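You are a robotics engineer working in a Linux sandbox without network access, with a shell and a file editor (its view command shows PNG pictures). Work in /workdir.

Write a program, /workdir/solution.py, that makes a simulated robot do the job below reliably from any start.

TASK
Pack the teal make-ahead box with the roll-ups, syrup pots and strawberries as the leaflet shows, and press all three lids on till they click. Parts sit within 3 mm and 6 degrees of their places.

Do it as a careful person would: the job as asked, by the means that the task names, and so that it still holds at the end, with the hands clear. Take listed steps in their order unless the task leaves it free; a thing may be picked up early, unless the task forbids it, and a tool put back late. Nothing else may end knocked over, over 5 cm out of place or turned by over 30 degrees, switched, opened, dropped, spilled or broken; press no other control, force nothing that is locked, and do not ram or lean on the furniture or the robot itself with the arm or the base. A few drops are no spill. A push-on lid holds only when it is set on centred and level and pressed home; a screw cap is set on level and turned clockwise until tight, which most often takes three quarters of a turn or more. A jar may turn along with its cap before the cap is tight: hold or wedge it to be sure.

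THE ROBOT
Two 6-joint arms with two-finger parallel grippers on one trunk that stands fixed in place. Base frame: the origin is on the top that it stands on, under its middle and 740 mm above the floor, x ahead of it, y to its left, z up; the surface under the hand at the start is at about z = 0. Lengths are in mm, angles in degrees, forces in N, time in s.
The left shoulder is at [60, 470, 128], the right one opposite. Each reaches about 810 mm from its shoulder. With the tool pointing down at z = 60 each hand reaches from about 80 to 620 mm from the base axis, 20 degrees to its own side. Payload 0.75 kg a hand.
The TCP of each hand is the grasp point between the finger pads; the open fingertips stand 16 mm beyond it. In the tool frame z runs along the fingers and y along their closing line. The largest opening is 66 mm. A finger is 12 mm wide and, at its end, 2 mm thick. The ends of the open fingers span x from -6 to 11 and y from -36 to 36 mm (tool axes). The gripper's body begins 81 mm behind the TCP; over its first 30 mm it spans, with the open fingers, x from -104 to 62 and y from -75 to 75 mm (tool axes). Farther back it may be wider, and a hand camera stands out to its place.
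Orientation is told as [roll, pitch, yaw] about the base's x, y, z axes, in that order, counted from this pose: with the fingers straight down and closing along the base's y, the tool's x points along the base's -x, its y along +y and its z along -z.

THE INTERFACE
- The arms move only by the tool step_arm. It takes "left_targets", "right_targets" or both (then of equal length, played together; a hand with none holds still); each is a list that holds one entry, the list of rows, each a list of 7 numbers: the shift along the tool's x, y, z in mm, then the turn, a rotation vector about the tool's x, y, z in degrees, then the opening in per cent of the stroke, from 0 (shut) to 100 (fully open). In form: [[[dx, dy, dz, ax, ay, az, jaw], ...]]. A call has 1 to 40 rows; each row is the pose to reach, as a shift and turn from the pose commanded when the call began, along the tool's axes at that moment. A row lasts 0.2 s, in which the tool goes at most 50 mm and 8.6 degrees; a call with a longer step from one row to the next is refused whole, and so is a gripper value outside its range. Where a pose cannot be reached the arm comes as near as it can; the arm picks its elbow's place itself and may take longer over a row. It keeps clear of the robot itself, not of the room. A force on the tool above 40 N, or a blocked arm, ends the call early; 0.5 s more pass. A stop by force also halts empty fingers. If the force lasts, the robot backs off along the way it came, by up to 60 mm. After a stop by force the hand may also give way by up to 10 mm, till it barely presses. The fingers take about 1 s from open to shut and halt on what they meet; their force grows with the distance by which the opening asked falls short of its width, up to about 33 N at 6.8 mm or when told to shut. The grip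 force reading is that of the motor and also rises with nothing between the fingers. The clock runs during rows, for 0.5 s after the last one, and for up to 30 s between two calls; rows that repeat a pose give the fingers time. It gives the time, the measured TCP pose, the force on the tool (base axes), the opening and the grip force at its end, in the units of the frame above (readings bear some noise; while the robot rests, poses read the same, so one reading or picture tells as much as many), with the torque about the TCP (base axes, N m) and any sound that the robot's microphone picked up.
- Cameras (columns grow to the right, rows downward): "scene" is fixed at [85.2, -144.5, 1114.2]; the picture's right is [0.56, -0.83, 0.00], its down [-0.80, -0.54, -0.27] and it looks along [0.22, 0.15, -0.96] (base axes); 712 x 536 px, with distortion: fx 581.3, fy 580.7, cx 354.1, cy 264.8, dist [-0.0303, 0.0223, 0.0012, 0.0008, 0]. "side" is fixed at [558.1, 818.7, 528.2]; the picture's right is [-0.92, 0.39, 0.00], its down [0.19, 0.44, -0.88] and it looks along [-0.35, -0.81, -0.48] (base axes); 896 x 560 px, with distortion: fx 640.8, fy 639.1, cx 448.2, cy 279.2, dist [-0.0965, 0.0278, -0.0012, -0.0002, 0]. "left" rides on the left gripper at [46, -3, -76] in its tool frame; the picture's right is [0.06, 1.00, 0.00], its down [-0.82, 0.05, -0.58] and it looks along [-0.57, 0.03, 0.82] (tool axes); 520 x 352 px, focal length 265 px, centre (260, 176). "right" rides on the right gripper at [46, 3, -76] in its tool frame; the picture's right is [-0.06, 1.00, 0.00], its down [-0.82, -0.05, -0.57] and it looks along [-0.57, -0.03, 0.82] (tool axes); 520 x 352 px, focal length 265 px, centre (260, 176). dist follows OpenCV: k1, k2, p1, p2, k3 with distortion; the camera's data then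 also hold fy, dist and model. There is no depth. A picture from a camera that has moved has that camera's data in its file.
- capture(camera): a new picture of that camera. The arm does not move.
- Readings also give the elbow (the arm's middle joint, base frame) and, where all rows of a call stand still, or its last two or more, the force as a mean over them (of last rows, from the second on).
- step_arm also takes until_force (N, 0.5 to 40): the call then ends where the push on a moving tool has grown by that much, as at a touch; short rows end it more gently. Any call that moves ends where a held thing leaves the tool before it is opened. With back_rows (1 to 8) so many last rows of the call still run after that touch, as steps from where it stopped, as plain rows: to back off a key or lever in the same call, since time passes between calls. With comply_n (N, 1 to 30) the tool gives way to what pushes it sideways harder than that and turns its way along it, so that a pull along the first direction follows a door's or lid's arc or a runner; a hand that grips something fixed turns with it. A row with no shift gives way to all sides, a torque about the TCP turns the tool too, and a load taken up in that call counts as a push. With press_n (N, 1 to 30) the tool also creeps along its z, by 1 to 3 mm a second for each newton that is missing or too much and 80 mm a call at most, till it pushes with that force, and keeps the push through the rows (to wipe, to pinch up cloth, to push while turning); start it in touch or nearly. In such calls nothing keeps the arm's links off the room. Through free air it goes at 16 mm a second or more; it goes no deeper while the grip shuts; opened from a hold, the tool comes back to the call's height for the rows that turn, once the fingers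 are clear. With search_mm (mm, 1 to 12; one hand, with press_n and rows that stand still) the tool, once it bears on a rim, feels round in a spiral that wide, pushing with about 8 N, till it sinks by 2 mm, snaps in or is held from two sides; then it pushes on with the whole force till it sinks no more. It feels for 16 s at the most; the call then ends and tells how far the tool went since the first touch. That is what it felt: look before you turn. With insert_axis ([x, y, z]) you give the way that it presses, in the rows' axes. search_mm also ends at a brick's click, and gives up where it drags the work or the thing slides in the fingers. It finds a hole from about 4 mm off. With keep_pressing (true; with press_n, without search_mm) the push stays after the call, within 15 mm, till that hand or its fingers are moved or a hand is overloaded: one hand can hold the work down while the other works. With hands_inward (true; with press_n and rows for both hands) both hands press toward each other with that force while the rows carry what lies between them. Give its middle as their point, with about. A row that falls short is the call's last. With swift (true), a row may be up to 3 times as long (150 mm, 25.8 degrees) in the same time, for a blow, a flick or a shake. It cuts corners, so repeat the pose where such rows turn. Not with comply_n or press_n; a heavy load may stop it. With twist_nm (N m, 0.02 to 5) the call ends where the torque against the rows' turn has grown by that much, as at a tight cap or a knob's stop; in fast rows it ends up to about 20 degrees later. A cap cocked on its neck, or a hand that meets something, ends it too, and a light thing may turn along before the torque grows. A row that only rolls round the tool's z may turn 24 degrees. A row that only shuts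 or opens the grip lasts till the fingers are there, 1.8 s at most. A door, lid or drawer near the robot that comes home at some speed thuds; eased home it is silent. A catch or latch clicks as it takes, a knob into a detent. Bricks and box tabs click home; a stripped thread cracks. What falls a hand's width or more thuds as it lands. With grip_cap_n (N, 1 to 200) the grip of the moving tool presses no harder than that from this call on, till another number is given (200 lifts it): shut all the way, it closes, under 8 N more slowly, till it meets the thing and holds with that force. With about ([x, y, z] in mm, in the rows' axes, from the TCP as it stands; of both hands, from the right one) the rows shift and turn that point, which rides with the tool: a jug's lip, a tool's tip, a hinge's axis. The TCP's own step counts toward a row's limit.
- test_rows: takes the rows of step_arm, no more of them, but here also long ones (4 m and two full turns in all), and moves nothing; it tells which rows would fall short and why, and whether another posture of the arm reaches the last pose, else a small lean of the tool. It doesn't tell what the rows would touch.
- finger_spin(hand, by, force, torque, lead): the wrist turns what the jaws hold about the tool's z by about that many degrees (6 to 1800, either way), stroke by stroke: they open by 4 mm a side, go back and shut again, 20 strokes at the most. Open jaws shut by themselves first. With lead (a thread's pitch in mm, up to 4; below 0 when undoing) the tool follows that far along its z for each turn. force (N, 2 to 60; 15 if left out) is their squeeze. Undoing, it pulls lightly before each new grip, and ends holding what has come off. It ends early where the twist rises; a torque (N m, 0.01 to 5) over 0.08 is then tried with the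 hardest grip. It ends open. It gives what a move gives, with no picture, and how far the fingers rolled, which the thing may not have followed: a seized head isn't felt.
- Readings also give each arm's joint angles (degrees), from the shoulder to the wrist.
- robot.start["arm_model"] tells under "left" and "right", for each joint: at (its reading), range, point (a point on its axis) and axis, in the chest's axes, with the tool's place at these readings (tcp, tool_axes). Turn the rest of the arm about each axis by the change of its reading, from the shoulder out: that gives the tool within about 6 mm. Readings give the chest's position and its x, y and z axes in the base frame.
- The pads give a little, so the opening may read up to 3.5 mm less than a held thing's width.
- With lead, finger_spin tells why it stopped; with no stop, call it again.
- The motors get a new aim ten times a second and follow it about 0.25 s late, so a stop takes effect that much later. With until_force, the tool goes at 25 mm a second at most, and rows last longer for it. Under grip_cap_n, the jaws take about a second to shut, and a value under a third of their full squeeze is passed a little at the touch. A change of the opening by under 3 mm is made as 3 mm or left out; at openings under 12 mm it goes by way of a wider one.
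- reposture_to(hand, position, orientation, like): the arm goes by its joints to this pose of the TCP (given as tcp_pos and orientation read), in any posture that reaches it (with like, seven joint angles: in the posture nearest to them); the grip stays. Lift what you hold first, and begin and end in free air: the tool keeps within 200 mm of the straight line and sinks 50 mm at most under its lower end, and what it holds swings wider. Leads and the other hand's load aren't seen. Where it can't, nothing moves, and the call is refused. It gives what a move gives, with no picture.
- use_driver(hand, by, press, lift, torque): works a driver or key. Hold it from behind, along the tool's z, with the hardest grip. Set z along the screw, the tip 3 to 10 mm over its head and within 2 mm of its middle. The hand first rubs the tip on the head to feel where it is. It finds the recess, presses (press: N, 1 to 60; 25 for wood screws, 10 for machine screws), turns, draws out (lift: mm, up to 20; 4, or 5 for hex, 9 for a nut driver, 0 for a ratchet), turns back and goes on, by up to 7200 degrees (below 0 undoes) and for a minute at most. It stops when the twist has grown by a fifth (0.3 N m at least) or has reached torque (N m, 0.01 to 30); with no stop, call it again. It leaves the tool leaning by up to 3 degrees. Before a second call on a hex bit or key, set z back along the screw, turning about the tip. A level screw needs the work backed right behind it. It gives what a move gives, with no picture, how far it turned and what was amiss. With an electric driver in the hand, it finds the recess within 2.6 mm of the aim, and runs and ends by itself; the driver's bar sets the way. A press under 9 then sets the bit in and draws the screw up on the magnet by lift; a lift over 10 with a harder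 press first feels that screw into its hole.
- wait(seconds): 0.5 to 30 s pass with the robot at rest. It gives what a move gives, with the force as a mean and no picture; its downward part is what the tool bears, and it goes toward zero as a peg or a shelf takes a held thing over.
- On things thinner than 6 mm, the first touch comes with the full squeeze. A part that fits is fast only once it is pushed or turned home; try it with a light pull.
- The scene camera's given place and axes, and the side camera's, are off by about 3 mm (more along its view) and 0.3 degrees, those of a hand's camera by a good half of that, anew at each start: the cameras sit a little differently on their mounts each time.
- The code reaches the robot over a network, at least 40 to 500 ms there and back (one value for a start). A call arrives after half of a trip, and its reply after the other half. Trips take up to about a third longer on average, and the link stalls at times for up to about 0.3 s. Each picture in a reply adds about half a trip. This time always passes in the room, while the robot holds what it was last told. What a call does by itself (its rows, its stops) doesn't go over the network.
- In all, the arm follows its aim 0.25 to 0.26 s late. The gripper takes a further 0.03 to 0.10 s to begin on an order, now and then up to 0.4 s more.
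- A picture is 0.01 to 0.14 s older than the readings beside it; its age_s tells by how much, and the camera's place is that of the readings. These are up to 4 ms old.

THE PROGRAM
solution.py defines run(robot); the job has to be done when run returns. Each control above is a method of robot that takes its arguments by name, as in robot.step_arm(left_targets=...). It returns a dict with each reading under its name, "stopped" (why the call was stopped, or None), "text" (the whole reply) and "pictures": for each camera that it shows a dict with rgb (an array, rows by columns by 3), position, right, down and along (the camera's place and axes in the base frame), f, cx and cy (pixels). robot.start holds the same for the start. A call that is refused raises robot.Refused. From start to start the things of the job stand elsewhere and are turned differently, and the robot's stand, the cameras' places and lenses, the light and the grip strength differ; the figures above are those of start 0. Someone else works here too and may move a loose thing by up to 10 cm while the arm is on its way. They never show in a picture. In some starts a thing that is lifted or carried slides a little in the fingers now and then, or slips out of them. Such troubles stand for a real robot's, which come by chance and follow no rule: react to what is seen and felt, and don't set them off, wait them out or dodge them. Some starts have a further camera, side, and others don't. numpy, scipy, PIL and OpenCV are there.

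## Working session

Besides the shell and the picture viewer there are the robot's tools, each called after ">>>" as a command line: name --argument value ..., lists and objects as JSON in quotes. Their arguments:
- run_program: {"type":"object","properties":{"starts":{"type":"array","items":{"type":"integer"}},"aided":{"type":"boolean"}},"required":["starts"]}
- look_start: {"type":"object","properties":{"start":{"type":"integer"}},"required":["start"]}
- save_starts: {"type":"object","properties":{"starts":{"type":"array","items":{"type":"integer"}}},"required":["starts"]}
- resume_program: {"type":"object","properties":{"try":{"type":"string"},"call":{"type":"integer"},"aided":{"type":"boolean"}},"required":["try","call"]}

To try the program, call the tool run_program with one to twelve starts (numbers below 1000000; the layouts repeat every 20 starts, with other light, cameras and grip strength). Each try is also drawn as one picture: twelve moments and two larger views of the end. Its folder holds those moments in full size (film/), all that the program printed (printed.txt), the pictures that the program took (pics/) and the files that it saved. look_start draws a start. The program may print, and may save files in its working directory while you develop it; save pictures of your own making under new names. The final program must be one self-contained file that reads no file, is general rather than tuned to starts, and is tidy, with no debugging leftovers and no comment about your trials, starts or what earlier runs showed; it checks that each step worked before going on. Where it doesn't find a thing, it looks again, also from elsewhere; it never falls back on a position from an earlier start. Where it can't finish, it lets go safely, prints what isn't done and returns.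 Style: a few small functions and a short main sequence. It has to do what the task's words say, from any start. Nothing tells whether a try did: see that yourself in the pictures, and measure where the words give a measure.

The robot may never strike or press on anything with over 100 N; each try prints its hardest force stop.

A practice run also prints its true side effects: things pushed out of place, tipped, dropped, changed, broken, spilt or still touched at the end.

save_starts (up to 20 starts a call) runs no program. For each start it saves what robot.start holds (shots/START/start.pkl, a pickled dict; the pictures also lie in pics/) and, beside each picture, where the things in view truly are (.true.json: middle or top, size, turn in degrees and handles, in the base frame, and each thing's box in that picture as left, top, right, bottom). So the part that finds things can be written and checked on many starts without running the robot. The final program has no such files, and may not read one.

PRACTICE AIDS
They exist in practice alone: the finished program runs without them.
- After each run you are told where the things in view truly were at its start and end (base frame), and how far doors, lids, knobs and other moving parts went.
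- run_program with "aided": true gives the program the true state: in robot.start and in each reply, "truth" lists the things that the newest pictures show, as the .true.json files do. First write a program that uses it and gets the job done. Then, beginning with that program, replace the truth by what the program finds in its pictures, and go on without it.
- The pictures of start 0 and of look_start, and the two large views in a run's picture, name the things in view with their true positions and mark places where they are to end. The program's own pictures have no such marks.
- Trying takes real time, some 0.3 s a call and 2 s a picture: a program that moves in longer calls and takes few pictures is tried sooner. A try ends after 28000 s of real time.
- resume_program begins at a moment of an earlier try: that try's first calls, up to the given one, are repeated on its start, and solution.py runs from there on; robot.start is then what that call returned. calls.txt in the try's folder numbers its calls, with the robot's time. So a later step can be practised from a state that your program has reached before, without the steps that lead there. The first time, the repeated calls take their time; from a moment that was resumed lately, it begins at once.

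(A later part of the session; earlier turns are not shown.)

```bash
cd /workdir; sed -n 126,260p runs/054_start149/trace.txt | grep -v '^  #' | cut -c1-330
```

```text
-- fill short divider
-- approach short divider right
LOOK 41 #111 right 0.5s: rack ?? <0.44/0.37/1>; roll-up ?? <0.45/0.45/0>; strawberry ERR(-1.6 -0.3 -0.0|2.6); syrup pot ?? <0.45/0.43/1>; syrup pot NO <0.14/0.22/0>; short divider <0.76/0.76/1 0.76/0.76/0>
LOOK 42 #113 right 0.6s: roll-up NO <0.20/0.20/0>; strawberry ERR(-1.6 -0.3 -0.1|2.6); syrup pot ?? <0.38/0.39/1>; syrup pot NO <0.09/0.13/1>; short divider <0.84/0.84/0 0.85/0.85/0>
CHECK short divider False offset [142.24   0.79   0.4 ] tries 0 rel [134.6  45.9   0.8   0.   -0.1 179.6]
-- grasp short divider right
LOOK 43 #116 right 0.3s: syrup pot NO <0.21/0.22/1>; syrup pot NO <0.11/0.17/0>; short divider <0.87/0.87/0 0.88/0.87/0>
LOOK 44 #120 right 0.2s: syrup pot NO <0.11/0.15/0>; syrup pot NO <0.15/0.20/1>; short divider <0.58/0.62/0 0.59/0.62/0>
-- insert short divider right
-- carry short divider right
LOOK 45 #123 right 0.3s: box <0.99/0.89/1 1.00/0.89/0>; short divider <0.68/0.70/1 0.67/0.70/1>
LOOK 46 #124 left 0.5s: box <0.86/0.78/1 0.86/0.78/1>; short divider <0.96/0.82/1 0.97/0.83/0>
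LOOK 47 #127 right 0.4s: box <0.95/0.83/5 0.95/0.83/1>; short divider <0.70/0.73/0 0.70/0.73/0>
LOOK 48 #128 left 0.4s: box <0.87/0.79/1 0.87/0.80/1>; short divider <0.96/0.83/0 0.98/0.84/0>
LOOK 49 #131 right 0.4s: box <0.95/0.82/1 0.95/0.82/0>; short divider <0.65/0.68/0 0.67/0.70/0>
LOOK 50 #132 left 0.5s: box <0.89/0.80/1 0.89/0.80/1>; short divider <1.00/0.88/0 1.00/0.87/0>
LOOK 51 #134 right 0.4s: box <0.96/0.83/0 0.96/0.83/0>; short divider <0.61/0.65/0 0.64/0.67/0>
LOOK 52 #135 left 0.4s: box <0.88/0.79/1 0.89/0.80/1>; short divider <0.99/0.87/0 1.00/0.87/0>
LOOK 53 #137 right 0.4s: box <0.95/0.82/0 0.95/0.82/0>; long divider ?? <0.39/0.39/0>; short divider <0.63/0.67/0 0.62/0.65/0>
LOOK 54 #138 left 0.4s: box <0.91/0.81/0 0.91/0.81/0>; short divider <0.99/0.86/0 1.00/0.86/0> OFF [ 1.  34.8  0.9]
LOOK 55 #141 right 0.3s: box <0.88/0.82/3 0.88/0.82/0> d[-1.2  0.1  0.   0.   0.  -0.1]; long divider ?? <0.36/0.36/0>; short divider <0.62/0.65/0 0.68/0.71/0>
LOOK 56 #142 left 0.4s: box <0.91/0.82/0 0.92/0.83/0>; short divider <0.92/0.80/0 0.97/0.84/0> OFF [ 1.2 26.9  0.3]
-- let_go short divider box right
-- approach short divider right
LOOK 57 #151 right 0.7s: box <0.53/0.58/10 0.55/0.60/10>; strawberry ERR(-1.5 -0.3 -0.1|2.6); syrup pot NO <0.19/0.23/0>; short divider <0.69/0.62/1 0.69/0.62/0> ERR(-1.4 -6.3 0.1|0.1)
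LOOK 58 #153 right 0.6s: box <0.79/0.77/6 0.79/0.78/5>; strawberry ?? <0.48/0.48/0>; strawberry ERR(-1.4 -0.2 -0.1|2.6); syrup pot ?? <0.39/0.37/0>; syrup pot NO <0.16/0.27/0>; short divider <0.87/0.87/0 0.88/0.88/0> ERR(-1.5 -6.2 0.4|-0.0)
LOOK 59 #154 left 0.4s: box <0.91/0.82/1 0.91/0.82/0>; short divider ERR(-1.4 -6.3 0.4|0.0)
CHECK short divider False offset [6.73 0.46 0.62] tries 1 rel [   6.6   -1.1    0.4   -0.1   -0.3 -179.4] TRUE in box (61.0 0.0 4.0 | 1.0 tilt 0.0) 0
-- grasp short divider right
LOOK 60 #157 right 0.4s: strawberry ERR(-1.4 -0.2 -0.1|2.6); syrup pot ?? <0.36/0.38/0>; syrup pot NO <0.12/0.23/0>; short divider <0.89/0.89/0 0.90/0.90/1> ERR(-1.4 -6.4 0.7|0.0)
LOOK 61 #161 right 0.2s: long divider NO <0.21/0.21/0>; short divider <0.59/0.62/0 0.65/0.67/1> ERR(-1.1 -6.8 0.8|0.2)
-- insert short divider right
-- carry short divider right
LOOK 62 #164 right 0.3s: box <1.00/0.87/1 1.00/0.89/0>; short divider <0.68/0.71/1 0.78/0.80/1> ERR(-1.6 -7.7 1.2|0.4)
LOOK 63 #165 left 0.4s: box <0.88/0.79/1 0.88/0.80/0>; short divider <0.56/0.48/2 0.97/0.82/1> d[ 5.4 -0.  -2.1 -0.1 -0.3  0. ]
LOOK 64 #168 right 0.4s: box <0.96/0.84/2 0.96/0.84/0>; long divider ?? <0.48/0.48/0>; short divider <0.70/0.72/1 0.71/0.74/0>
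LOOK 65 #169 left 0.4s: box <0.90/0.80/1 0.90/0.81/0>; short divider <0.99/0.87/0 0.98/0.86/0>
LOOK 66 #172 right 0.3s: box <0.95/0.83/0 0.96/0.83/0>; long divider ?? <0.44/0.44/0>; short divider <0.66/0.69/0 0.69/0.71/0>
LOOK 67 #173 left 0.4s: box <0.90/0.80/0 0.91/0.81/0>; short divider <1.00/0.85/0 1.00/0.85/0> OFF [ 0.3 32.4  0.1]
-- let_go short divider box right
-- approach short divider right
LOOK 68 #183 right 0.7s: box <0.59/0.62/6 0.60/0.63/6>; strawberry ERR(-1.3 -0.1 -0.1|2.6); syrup pot NO <0.20/0.24/0>; short divider <0.55/0.55/0 0.62/0.58/1> ERR(-1.8 -6.6 0.1|1.1)
LOOK 69 #185 right 0.6s: box <0.86/0.79/5 0.85/0.78/3>; rack ?? <0.49/0.44/0>; roll-up ?? <0.42/0.42/0>; strawberry ?? <0.49/0.49/0>; strawberry ERR(-1.3 -0.1 -0.1|2.7); syrup pot ?? <0.42/0.38/0>; syrup pot NO <0.21/0.30/0>; short divider <0.89/0.83/3 0.89/0.83/1> ERR(-1.3 -6.4 0.3|1.0)
LOOK 70 #186 left 0.4s: box <0.91/0.81/0 0.92/0.81/0>; short divider ERR(-1.3 -6.5 0.4|1.0)
CHECK short divider False offset [6.76 0.45 0.52] tries 2 rel [   6.8    0.1    0.4   -0.1    0.1 -179.5] TRUE in box (61.0 1.0 4.0 | 0.0 tilt 0.0) 0
-- grasp short divider right
LOOK 71 #189 right 0.4s: strawberry ERR(-1.3 -0.1 -0.1|2.7); syrup pot NO <0.34/0.33/0>; syrup pot NO <0.14/0.25/0>; short divider <0.85/0.84/1 0.85/0.85/1> ERR(-1.1 -6.5 0.5|1.0)
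LOOK 72 #193 right 0.2s: short divider <0.53/0.57/1 0.54/0.55/1> ERR(-0.9 -8.1 0.2|0.0)
-- insert short divider right
-- carry short divider right
LOOK 73 #196 right 0.3s: box <1.00/0.88/1 1.00/0.89/0>; short divider <0.57/0.61/1 0.62/0.65/1> ERR(-1.5 -8.3 1.1|-0.3)
LOOK 74 #197 left 0.4s: box <0.88/0.79/0 0.88/0.80/0>; short divider <0.54/0.46/1 0.93/0.79/2> d[ 6.4 -0.  -1.9 -0.1 -0.3  0. ]
LOOK 75 #200 right 0.4s: box <0.97/0.82/1 0.97/0.81/0>; short divider <0.70/0.72/0 0.70/0.73/0>
LOOK 76 #201 left 0.5s: box <0.91/0.81/1 0.91/0.81/0>; short divider <0.95/0.82/0 0.95/0.82/0>
LOOK 77 #204 right 0.4s: box <0.96/0.82/1 0.96/0.82/0>; long divider NO <0.34/0.34/0>; short divider <0.66/0.69/0 0.67/0.70/0>
LOOK 78 #205 left 0.5s: box <0.92/0.82/1 0.92/0.82/0>; short divider <0.99/0.86/0 0.99/0.86/0> OFF [ 0.5 31.9  0.3]
-- let_go short divider box right
-- approach short divider right
LOOK 79 #215 right 0.6s: box <0.59/0.62/4 0.60/0.62/4>; strawberry ERR(-1.2 -0.1 -0.1|2.7); syrup pot ?? <0.46/0.39/0>; syrup pot NO <0.17/0.23/0>; short divider <0.75/0.75/1 0.74/0.74/0> ERR(-1.2 -3.4 0.3|0.5)
LOOK 80 #217 right 0.6s: box <0.83/0.78/5 0.84/0.79/2>; roll-up NO <0.33/0.33/0>; roll-up ?? <0.49/0.47/1>; strawberry ERR(-1.1 -0.0 -0.1|2.7); syrup pot ?? <0.38/0.36/0>; syrup pot NO <0.14/0.24/0>; short divider <0.87/0.87/1 0.87/0.88/0> ERR(-1.1 -3.0 0.7|0.6)
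LOOK 81 #218 left 0.4s: box <0.92/0.82/0 0.93/0.83/0>; short divider ERR(-1.0 -3.2 0.7|0.6)
CHECK short divider False offset [3.63 0.78 0.15] tries 3 rel [   3.6    0.4    0.7   -0.1    0.2 -179.9] TRUE in box (61.0 1.0 4.0 | 0.0 tilt 0.0) 0
-- grasp short divider right
LOOK 82 #221 right 0.4s: strawberry ERR(-1.1 -0.0 -0.1|2.8); syrup pot ?? <0.39/0.41/0>; syrup pot NO <0.16/0.25/0>; short divider <0.88/0.88/0 0.88/0.88/0> ERR(-1.0 -3.1 0.9|0.6)
```

```bash
cd /workdir; python3 dev/lv.py 054_start149 57,58,59,60 2 1.7; grep 'CHECK short' runs/054_start149/trace.txt | cut -c1-200; sed -n 520,675p runs/054_start149/trace.txt | cut -c1-170 | grep -v '^LOOK'
```

```text
CHECK short divider False offset [142.24   0.79   0.4 ] tries 0 rel [134.6  45.9   0.8   0.   -0.1 179.6]
CHECK short divider False offset [6.73 0.46 0.62] tries 1 rel [   6.6   -1.1    0.4   -0.1   -0.3 -179.4] TRUE in box (61.0 0.0 4.0 | 1.0 tilt 0.0) 0
CHECK short divider False offset [6.76 0.45 0.52] tries 2 rel [   6.8    0.1    0.4   -0.1    0.1 -179.5] TRUE in box (61.0 1.0 4.0 | 0.0 tilt 0.0) 0
CHECK short divider False offset [3.63 0.78 0.15] tries 3 rel [   3.6    0.4    0.7   -0.1    0.2 -179.9] TRUE in box (61.0 1.0 4.0 | 0.0 tilt 0.0) 0
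CHECK short divider False offset [6.7  0.5  0.29] tries 4 rel [   6.7    0.2    0.4   -0.2    0.1 -179.7] TRUE in box (61.0 1.0 4.0 | 0.0 tilt 0.0) 0
CHECK short divider False offset [6.23 0.36 0.32] tries 4 rel [   6.2    0.4    0.2   -0.2    0.5 -179.7] TRUE in box (61.0 0.0 4.0 | 0.0 tilt 0.0) 0
CHECK short divider False offset [5.77 0.54 0.55] tries 4 rel [   5.8   -0.3    0.5   -0.    -0.8 -179.4] TRUE in box (61.0 1.0 4.0 | 1.0 tilt 0.0) 0
CHECK short divider False offset [6.56 0.5  0.29] tries 4 rel [   6.5    0.3    0.4   -0.1    0.4 -179.8] TRUE in box (61.0 -0.1 4.0 | 0.0 tilt 0.0) 0
CHECK short divider False offset [5.47 0.48 0.75] tries 4 rel [   5.4    0.7    0.4   -0.1    1.2 -179.6] TRUE in box (61.0 -0.1 4.0 | 0.0 tilt 0.0) 0
CHECK short divider False offset [3.63 0.67 0.21] tries 4 rel [   3.6    0.1    0.6   -0.1   -0.3 -179.8] TRUE in box (60.0 -0.0 4.0 | 0.0 tilt 0.0) 0
CHECK short divider False offset [5.73 0.48 0.45] tries 4 rel [   5.7   -0.6    0.4   -0.1   -0.7 -179.6] TRUE in box (61.0 -0.1 4.0 | 0.0 tilt 0.0) 0
CHECK short divider False offset [5.77 0.84 0.31] tries 4 rel [   5.8   -0.2    0.7   -0.3   -0.  -179.7] TRUE in box (61.0 -0.1 4.0 | 0.0 tilt 0.0) 0
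CHECK short divider False offset [5.73 0.48 0.45] tries 4 rel [   5.7   -0.6    0.4   -0.1   -0.7 -179.6] TRUE in box (61.0 -0.1 4.0 | 0.0 tilt 0.0) 0
-- grasp short divider right
  #443 t=662 r (197.2 -11.3 95.4 | -88.8 tilt 20.4) o19.9 F[-1.1, -1.1, 0.4] g0.0   
  #444 t=664 r (195.5 -5.9 70.5 | -88.6 tilt 19.6) o19.9 F[0.1, -0.3, 1.2] g0.0 {'until_force': 15}   miss [-1.1 -1.4 -1. ]
  #446 t=667 r (197.4 6.8 52.0 | -88.7 tilt 20.8) o19.9 F[-0.1, -2.0, 0.5] g0.2 {'until_force': 15}   miss [0.9 2.7 3.8]
PRINT Setback: the fingers do not get round the short divider

-- recover
  #447 t=669 r (195.9 -16.2 105.0 | -88.6 tilt 19.6) o19.9 F[-0.5, 1.1, -0.5] g0.0   
  #448 t=671 r (194.0 -42.1 169.8 | -88.5 tilt 19.4) o19.9 F[0.1, 0.4, -1.6] g0.1   
-- approach short divider left
  #449 t=674 r (271.0 -185.4 210.9 | -70.0 tilt 31.5) o65.5 F[2.6, 1.9, 1.0] g0.0    miss [ 0.2 -0.2 -0.5]
  #450 t=676 l (195.8 72.2 139.2 | 91.2 tilt 20.1) o66.0 F[-0.3, 3.1, -0.4] g0.1    miss [ 0.8 -0.8 -0.5]
  #452 t=678 l (196.8 18.2 96.4 | 91.2 tilt 20.1) o66.0 F[-0.6, 2.5, 0.1] g0.0    miss [ 0.4 -1.7  0.3]
CHECK short divider False offset [5.77 0.84 0.31] tries 4 rel [   5.8   -0.2    0.7   -0.3   -0.  -179.7] TRUE in box (61.0 -0.1 4.0 | 0.0 tilt 0.0) 0
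-- grasp short divider left
  #455 t=681 l (197.3 16.1 97.8 | 91.2 tilt 20.2) o20.4 F[-1.1, 1.6, -0.3] g0.0   
  #456 t=683 l (197.1 11.2 73.0 | 91.3 tilt 20.0) o20.4 F[0.6, -0.5, 1.0] g0.1 {'until_force': 15}   miss [0.4 0.  1.1]
  #458 t=686 l (195.4 4.1 49.9 | 90.9 tilt 19.8) o20.4 F[-1.0, 1.9, -0.2] g0.0 {'until_force': 15}   miss [-1.6  1.4  1.5]
  #459 t=687 l (195.5 1.7 50.8 | 91.0 tilt 20.6) o2.9 F[0.8, 0.8, 0.9] g29.5 {'grip_cap_n': 200}  
  #460 t=689 l (194.6 4.1 74.5 | 91.1 tilt 20.0) o2.9 F[0.8, -0.2, -1.5] g28.9    miss [-0.8  2.4 -1.2]
-- insert short divider left
-- carry short divider left
  #462 t=692 l (194.6 5.3 145.7 | 91.2 tilt 19.5) o2.9 F[0.3, 0.2, -2.1] g29.2    miss [-0.8  1.5 -0.9]
  #463 t=694 l (195.9 8.7 144.8 | 90.5 tilt 20.6) o2.9 F[0.8, -3.7, 0.4] g28.8    miss [-1.2  0.9 -1.3]
  #466 t=697 l (197.8 7.1 104.9 | 90.5 tilt 20.7) o2.9 F[0.5, -0.8, 0.8] g28.8    miss [ 0.6 -0.4  2.1]
  #467 t=699 l (197.1 7.5 94.4 | 90.9 tilt 20.8) o2.9 F[0.8, -0.7, 2.8] g29.2    miss [-0.1  0.1  1.7]
  #470 t=702 l (196.6 6.7 93.6 | 90.8 tilt 21.1) o2.9 F[1.0, -1.6, 5.1] g28.6    miss [ 0.  -1.9  2.8] OFF [ 2.5 43.9  0.7]
  #471 t=703 l (196.0 5.6 90.9 | 90.4 tilt 21.8) o2.9 F[0.2, -4.6, 6.9] g28.9    miss [-0.5 -3.1  7.7]
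  #474 t=708 l (194.4 11.3 82.0 | 90.8 tilt 20.9) o2.9 F[0.0, -1.7, 1.1] g28.7    miss [-2.1  2.7 -1.2]
PRINT Setback: the short divider goes in beside its slot

-- recover
  #477 t=711 l (194.3 11.4 81.6 | 90.7 tilt 20.8) o2.9 F[0.4, -3.0, 1.3] g29.6   
  #478 t=713 l (193.4 42.1 133.4 | 90.8 tilt 18.9) o2.9 F[0.3, -1.2, -2.3] g29.0   
  #479 t=714 l (193.4 42.0 133.9 | 90.8 tilt 19.0) o2.9 F[1.0, -0.6, -1.6] g28.2   
-- insert short divider left
-- carry short divider left
  #480 t=715 l (192.4 44.3 144.6 | 90.9 tilt 18.8) o2.9 F[0.3, 0.1, -2.1] g29.0    miss [-1.   2.3 -2.8]
  #481 t=717 l (196.7 17.9 145.2 | 90.8 tilt 20.4) o2.9 F[-0.9, 3.5, 0.0] g29.2    miss [ 1.5  1.7 -1. ]
  #484 t=721 l (194.6 21.9 102.4 | 90.7 tilt 20.6) o2.9 F[0.5, -1.0, 0.7] g29.1    miss [-0.2 -0.6 -0.3]
  #485 t=722 l (195.2 23.1 93.4 | 90.6 tilt 21.3) o2.9 F[-0.4, -0.6, 4.6] g29.2    miss [0.5 0.6 0.7]
  #488 t=725 l (195.5 23.0 92.5 | 90.6 tilt 21.5) o2.9 F[0.4, -1.3, 5.0] g28.7    miss [0.8 0.2 1.8] OFF [ 0.8 42.7  0.4]
  #489 t=726 l (195.1 22.1 88.0 | 90.5 tilt 21.8) o2.9 F[1.0, -1.9, 6.8] g29.4    miss [ 0.5 -0.7  4.8]
  #492 t=729 l (194.1 20.8 82.8 | 90.0 tilt 22.5) o2.9 F[1.0, -3.9, 6.7] g29.3    miss [-0.6 -2.4  6.7]
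  #493 t=733 l (194.3 22.2 81.4 | 90.3 tilt 22.3) o2.9 F[-0.1, -2.0, 6.1] g28.8    miss [-0.3 -1.   5.2]
  #496 t=738 l (194.1 24.5 80.0 | 90.6 tilt 30.3) o2.9 F[-0.2, -1.9, 3.4] g29.0    miss [-0.4  2.1  5.8]
  #499 t=741 l (194.1 22.1 71.1 | 90.4 tilt 30.5) o2.9 F[-0.6, 0.3, 5.0] g29.1    miss [-0.3 -0.5  3.8] OFF [ 1.1 23.4  0.8]
  #500 t=743 l (194.9 22.1 70.2 | 90.5 tilt 30.9) o2.9 F[-2.3, 7.5, 15.4] g28.6    miss [ 0.4 -0.5  9.9]
  #501 t=746 l (195.6 21.9 69.5 | 90.7 tilt 30.9) o2.9 F[-1.2, 7.6, 13.6] g29.2    miss [ 1.1 -0.7  9.2]
  #504 t=751 l (196.3 21.4 68.9 | 90.6 tilt 31.1) o2.9 F[-1.6, 7.0, 11.4] g28.6    miss [ 1.4 -0.4  8.5]
  #507 t=756 l (195.8 20.2 68.1 | 90.6 tilt 31.0) o2.9 F[0.0, 2.6, 8.0] g28.6    miss [ 1.  -1.2  7.7]
  #510 t=760 l (193.6 18.3 66.1 | 90.6 tilt 31.0) o2.9 F[0.5, -1.5, 3.7] g28.9    miss [-1.2 -1.4  5.7]
  #513 t=764 l (193.6 17.9 62.6 | 90.6 tilt 31.7) o2.9 F[1.0, -1.7, 12.1] g29.2    miss [-1.1 -0.7  9.1]
  #514 t=767 l (194.5 17.5 62.5 | 90.6 tilt 31.7) o2.9 F[0.0, 2.0, 8.0] g28.8    miss [-0.2 -1.1  9. ]
  #517 t=772 l (194.1 17.2 62.3 | 90.9 tilt 31.7) o2.9 F[-1.3, 0.9, 7.9] g29.1    miss [-0.5 -1.5  8.9]
  #520 t=776 l (194.2 17.4 62.3 | 90.8 tilt 31.8) o2.9 F[0.1, -2.3, 7.1] g28.9    miss [-0.4 -1.3  8.9]
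  #523 t=781 l (194.3 18.1 62.4 | 90.7 tilt 32.1) o2.9 F[1.4, -4.5, 5.5] g28.6    miss [-0.3 -0.7  9. ]
PRINT Setback: the short divider does not go in

-- recover
  #526 t=784 l (194.4 18.3 62.4 | 90.8 tilt 32.1) o2.9 F[1.1, -4.3, 8.1] g28.7   
  #527 t=786 l (193.5 58.7 109.5 | 91.3 tilt 30.4) o2.9 F[1.4, -3.0, -1.6] g28.8   
  #528 t=787 l (193.4 58.9 109.4 | 91.3 tilt 30.4) o2.9 F[0.7, -3.7, -1.8] g29.0   
  #529 t=789 l (189.8 99.6 168.7 | 91.5 tilt 30.1) o2.9 F[0.3, -1.2, -1.3] g29.3   
-- insert short divider left
-- carry short divider left
  #530 t=790 l (189.6 99.9 169.1 | 91.5 tilt 30.1) o2.9 F[0.9, -2.2, -0.3] g28.6    miss [-0.2  0.3  0.4]
  #531 t=792 l (192.9 25.4 141.6 | 92.0 tilt 29.5) o2.9 F[-0.4, 2.6, 0.6] g28.8    miss [-1.8  6.  -2.6]
  #534 t=796 l (194.2 25.8 97.3 | 91.4 tilt 30.2) o2.9 F[0.2, -1.2, 1.5] g28.7    miss [-0.2  2.7 -3.5]
  #535 t=797 l (196.5 23.5 89.1 | 91.3 tilt 30.5) o2.9 F[0.5, -0.1, 1.4] g28.8    miss [ 2.   0.4 -1.7]
  #538 t=800 l (194.6 24.3 87.1 | 91.6 tilt 30.0) o2.9 F[0.7, -1.8, -0.3] g28.9    miss [ 0.   0.8 -1.6] OFF [ 1.1 39.3  0.5]
  #539 t=801 l (194.1 22.7 80.2 | 91.5 tilt 30.2) o2.9 F[0.5, -0.1, 1.3] g29.2    miss [-0.4 -0.8 -0.9]
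  #542 t=804 l (194.3 24.0 73.3 | 91.6 tilt 30.2) o2.9 F[1.0, -0.4, 2.0] g29.0    miss [-0.2  0.  -0.9] OFF [ 0.4 25.3  0.3]
  #543 t=806 l (195.0 23.8 69.9 | 91.4 tilt 30.4) o2.9 F[-1.2, 5.8, 7.2] g28.9    miss [ 0.5 -0.1  2.7] OFF [ 0.5 21.7  0.1]
  #544 t=808 l (196.1 24.3 65.8 | 91.6 tilt 30.9) o2.9 F[-1.3, 6.8, 12.3] g28.8    miss [1.6 0.3 5.6] OFF [ 1.6 18.   0.5]
  #545 t=810 l (196.6 23.8 65.3 | 91.7 tilt 31.6) o2.9 F[-3.0, 13.9, 22.3] g29.1    miss [ 2.1 -0.2 12.2]
  #546 t=813 l (196.8 23.4 64.7 | 91.6 tilt 31.7) o2.9 F[-0.3, 9.2, 17.5] g29.2    miss [ 2.3 -0.5 11.5]
  #549 t=818 l (197.1 18.8 64.4 | 91.7 tilt 31.6) o2.9 F[-0.9, 11.3, 14.0] g29.1    miss [ 1.8 -1.6 11.3]
  #552 t=822 l (197.4 14.6 64.6 | 92.1 tilt 31.8) o2.9 F[-1.2, 9.4, 14.3] g29.6    miss [ 1.7 -1.5 11.5]
  #555 t=827 l (197.2 11.4 64.1 | 92.3 tilt 31.8) o2.9 F[-0.8, 9.4, 13.8] g28.8    miss [ 1.3 -0.4 11.1]
PRINT Setback: the short divider does not go in

-- recover
  #558 t=830 l (197.4 11.1 64.1 | 92.3 tilt 31.9) o2.9 F[0.6, 7.1, 13.3] g29.3   
  #559 t=832 l (186.0 47.3 109.7 | 91.8 tilt 30.3) o2.9 F[0.3, -3.4, -0.4] g29.4   
  #560 t=833 l (185.9 47.6 109.6 | 91.8 tilt 30.3) o2.9 F[1.1, -2.9, -0.7] g29.7   
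  #561 t=835 l (182.9 84.4 167.0 | 91.9 tilt 30.0) o2.9 F[-0.3, -1.7, -0.9] g29.4   
PRINT Stopped: the short divider could not be put in place

  #562 t=843 l (245.2 -124.2 63.2 | 91.4 tilt 31.7) o3.0 F[-3.0, 11.8, 19.3] g29.1    miss [ 2.5  5.  14.4]
  #563 t=844 l (245.4 -124.5 63.3 | 91.3 tilt 31.6) o2.9 F[-4.7, 16.0, 16.5] g28.6    miss [ 2.7  4.7 14.5]
PRINT Setback: the left hand falls short

  #564 t=848 r (250.6 -491.6 249.7 | -130.3 tilt 0.5) o65.5 F[1.5, 0.0, 1.3] g0.0    miss [ 0.6 -1.6 -0.3]
PRINT Not done: short divider, rack, roll-up, roll-up, roll-up, roll-up, syrup pot, syrup pot, pot lid, pot lid, strawberry, strawberry, box lid
```

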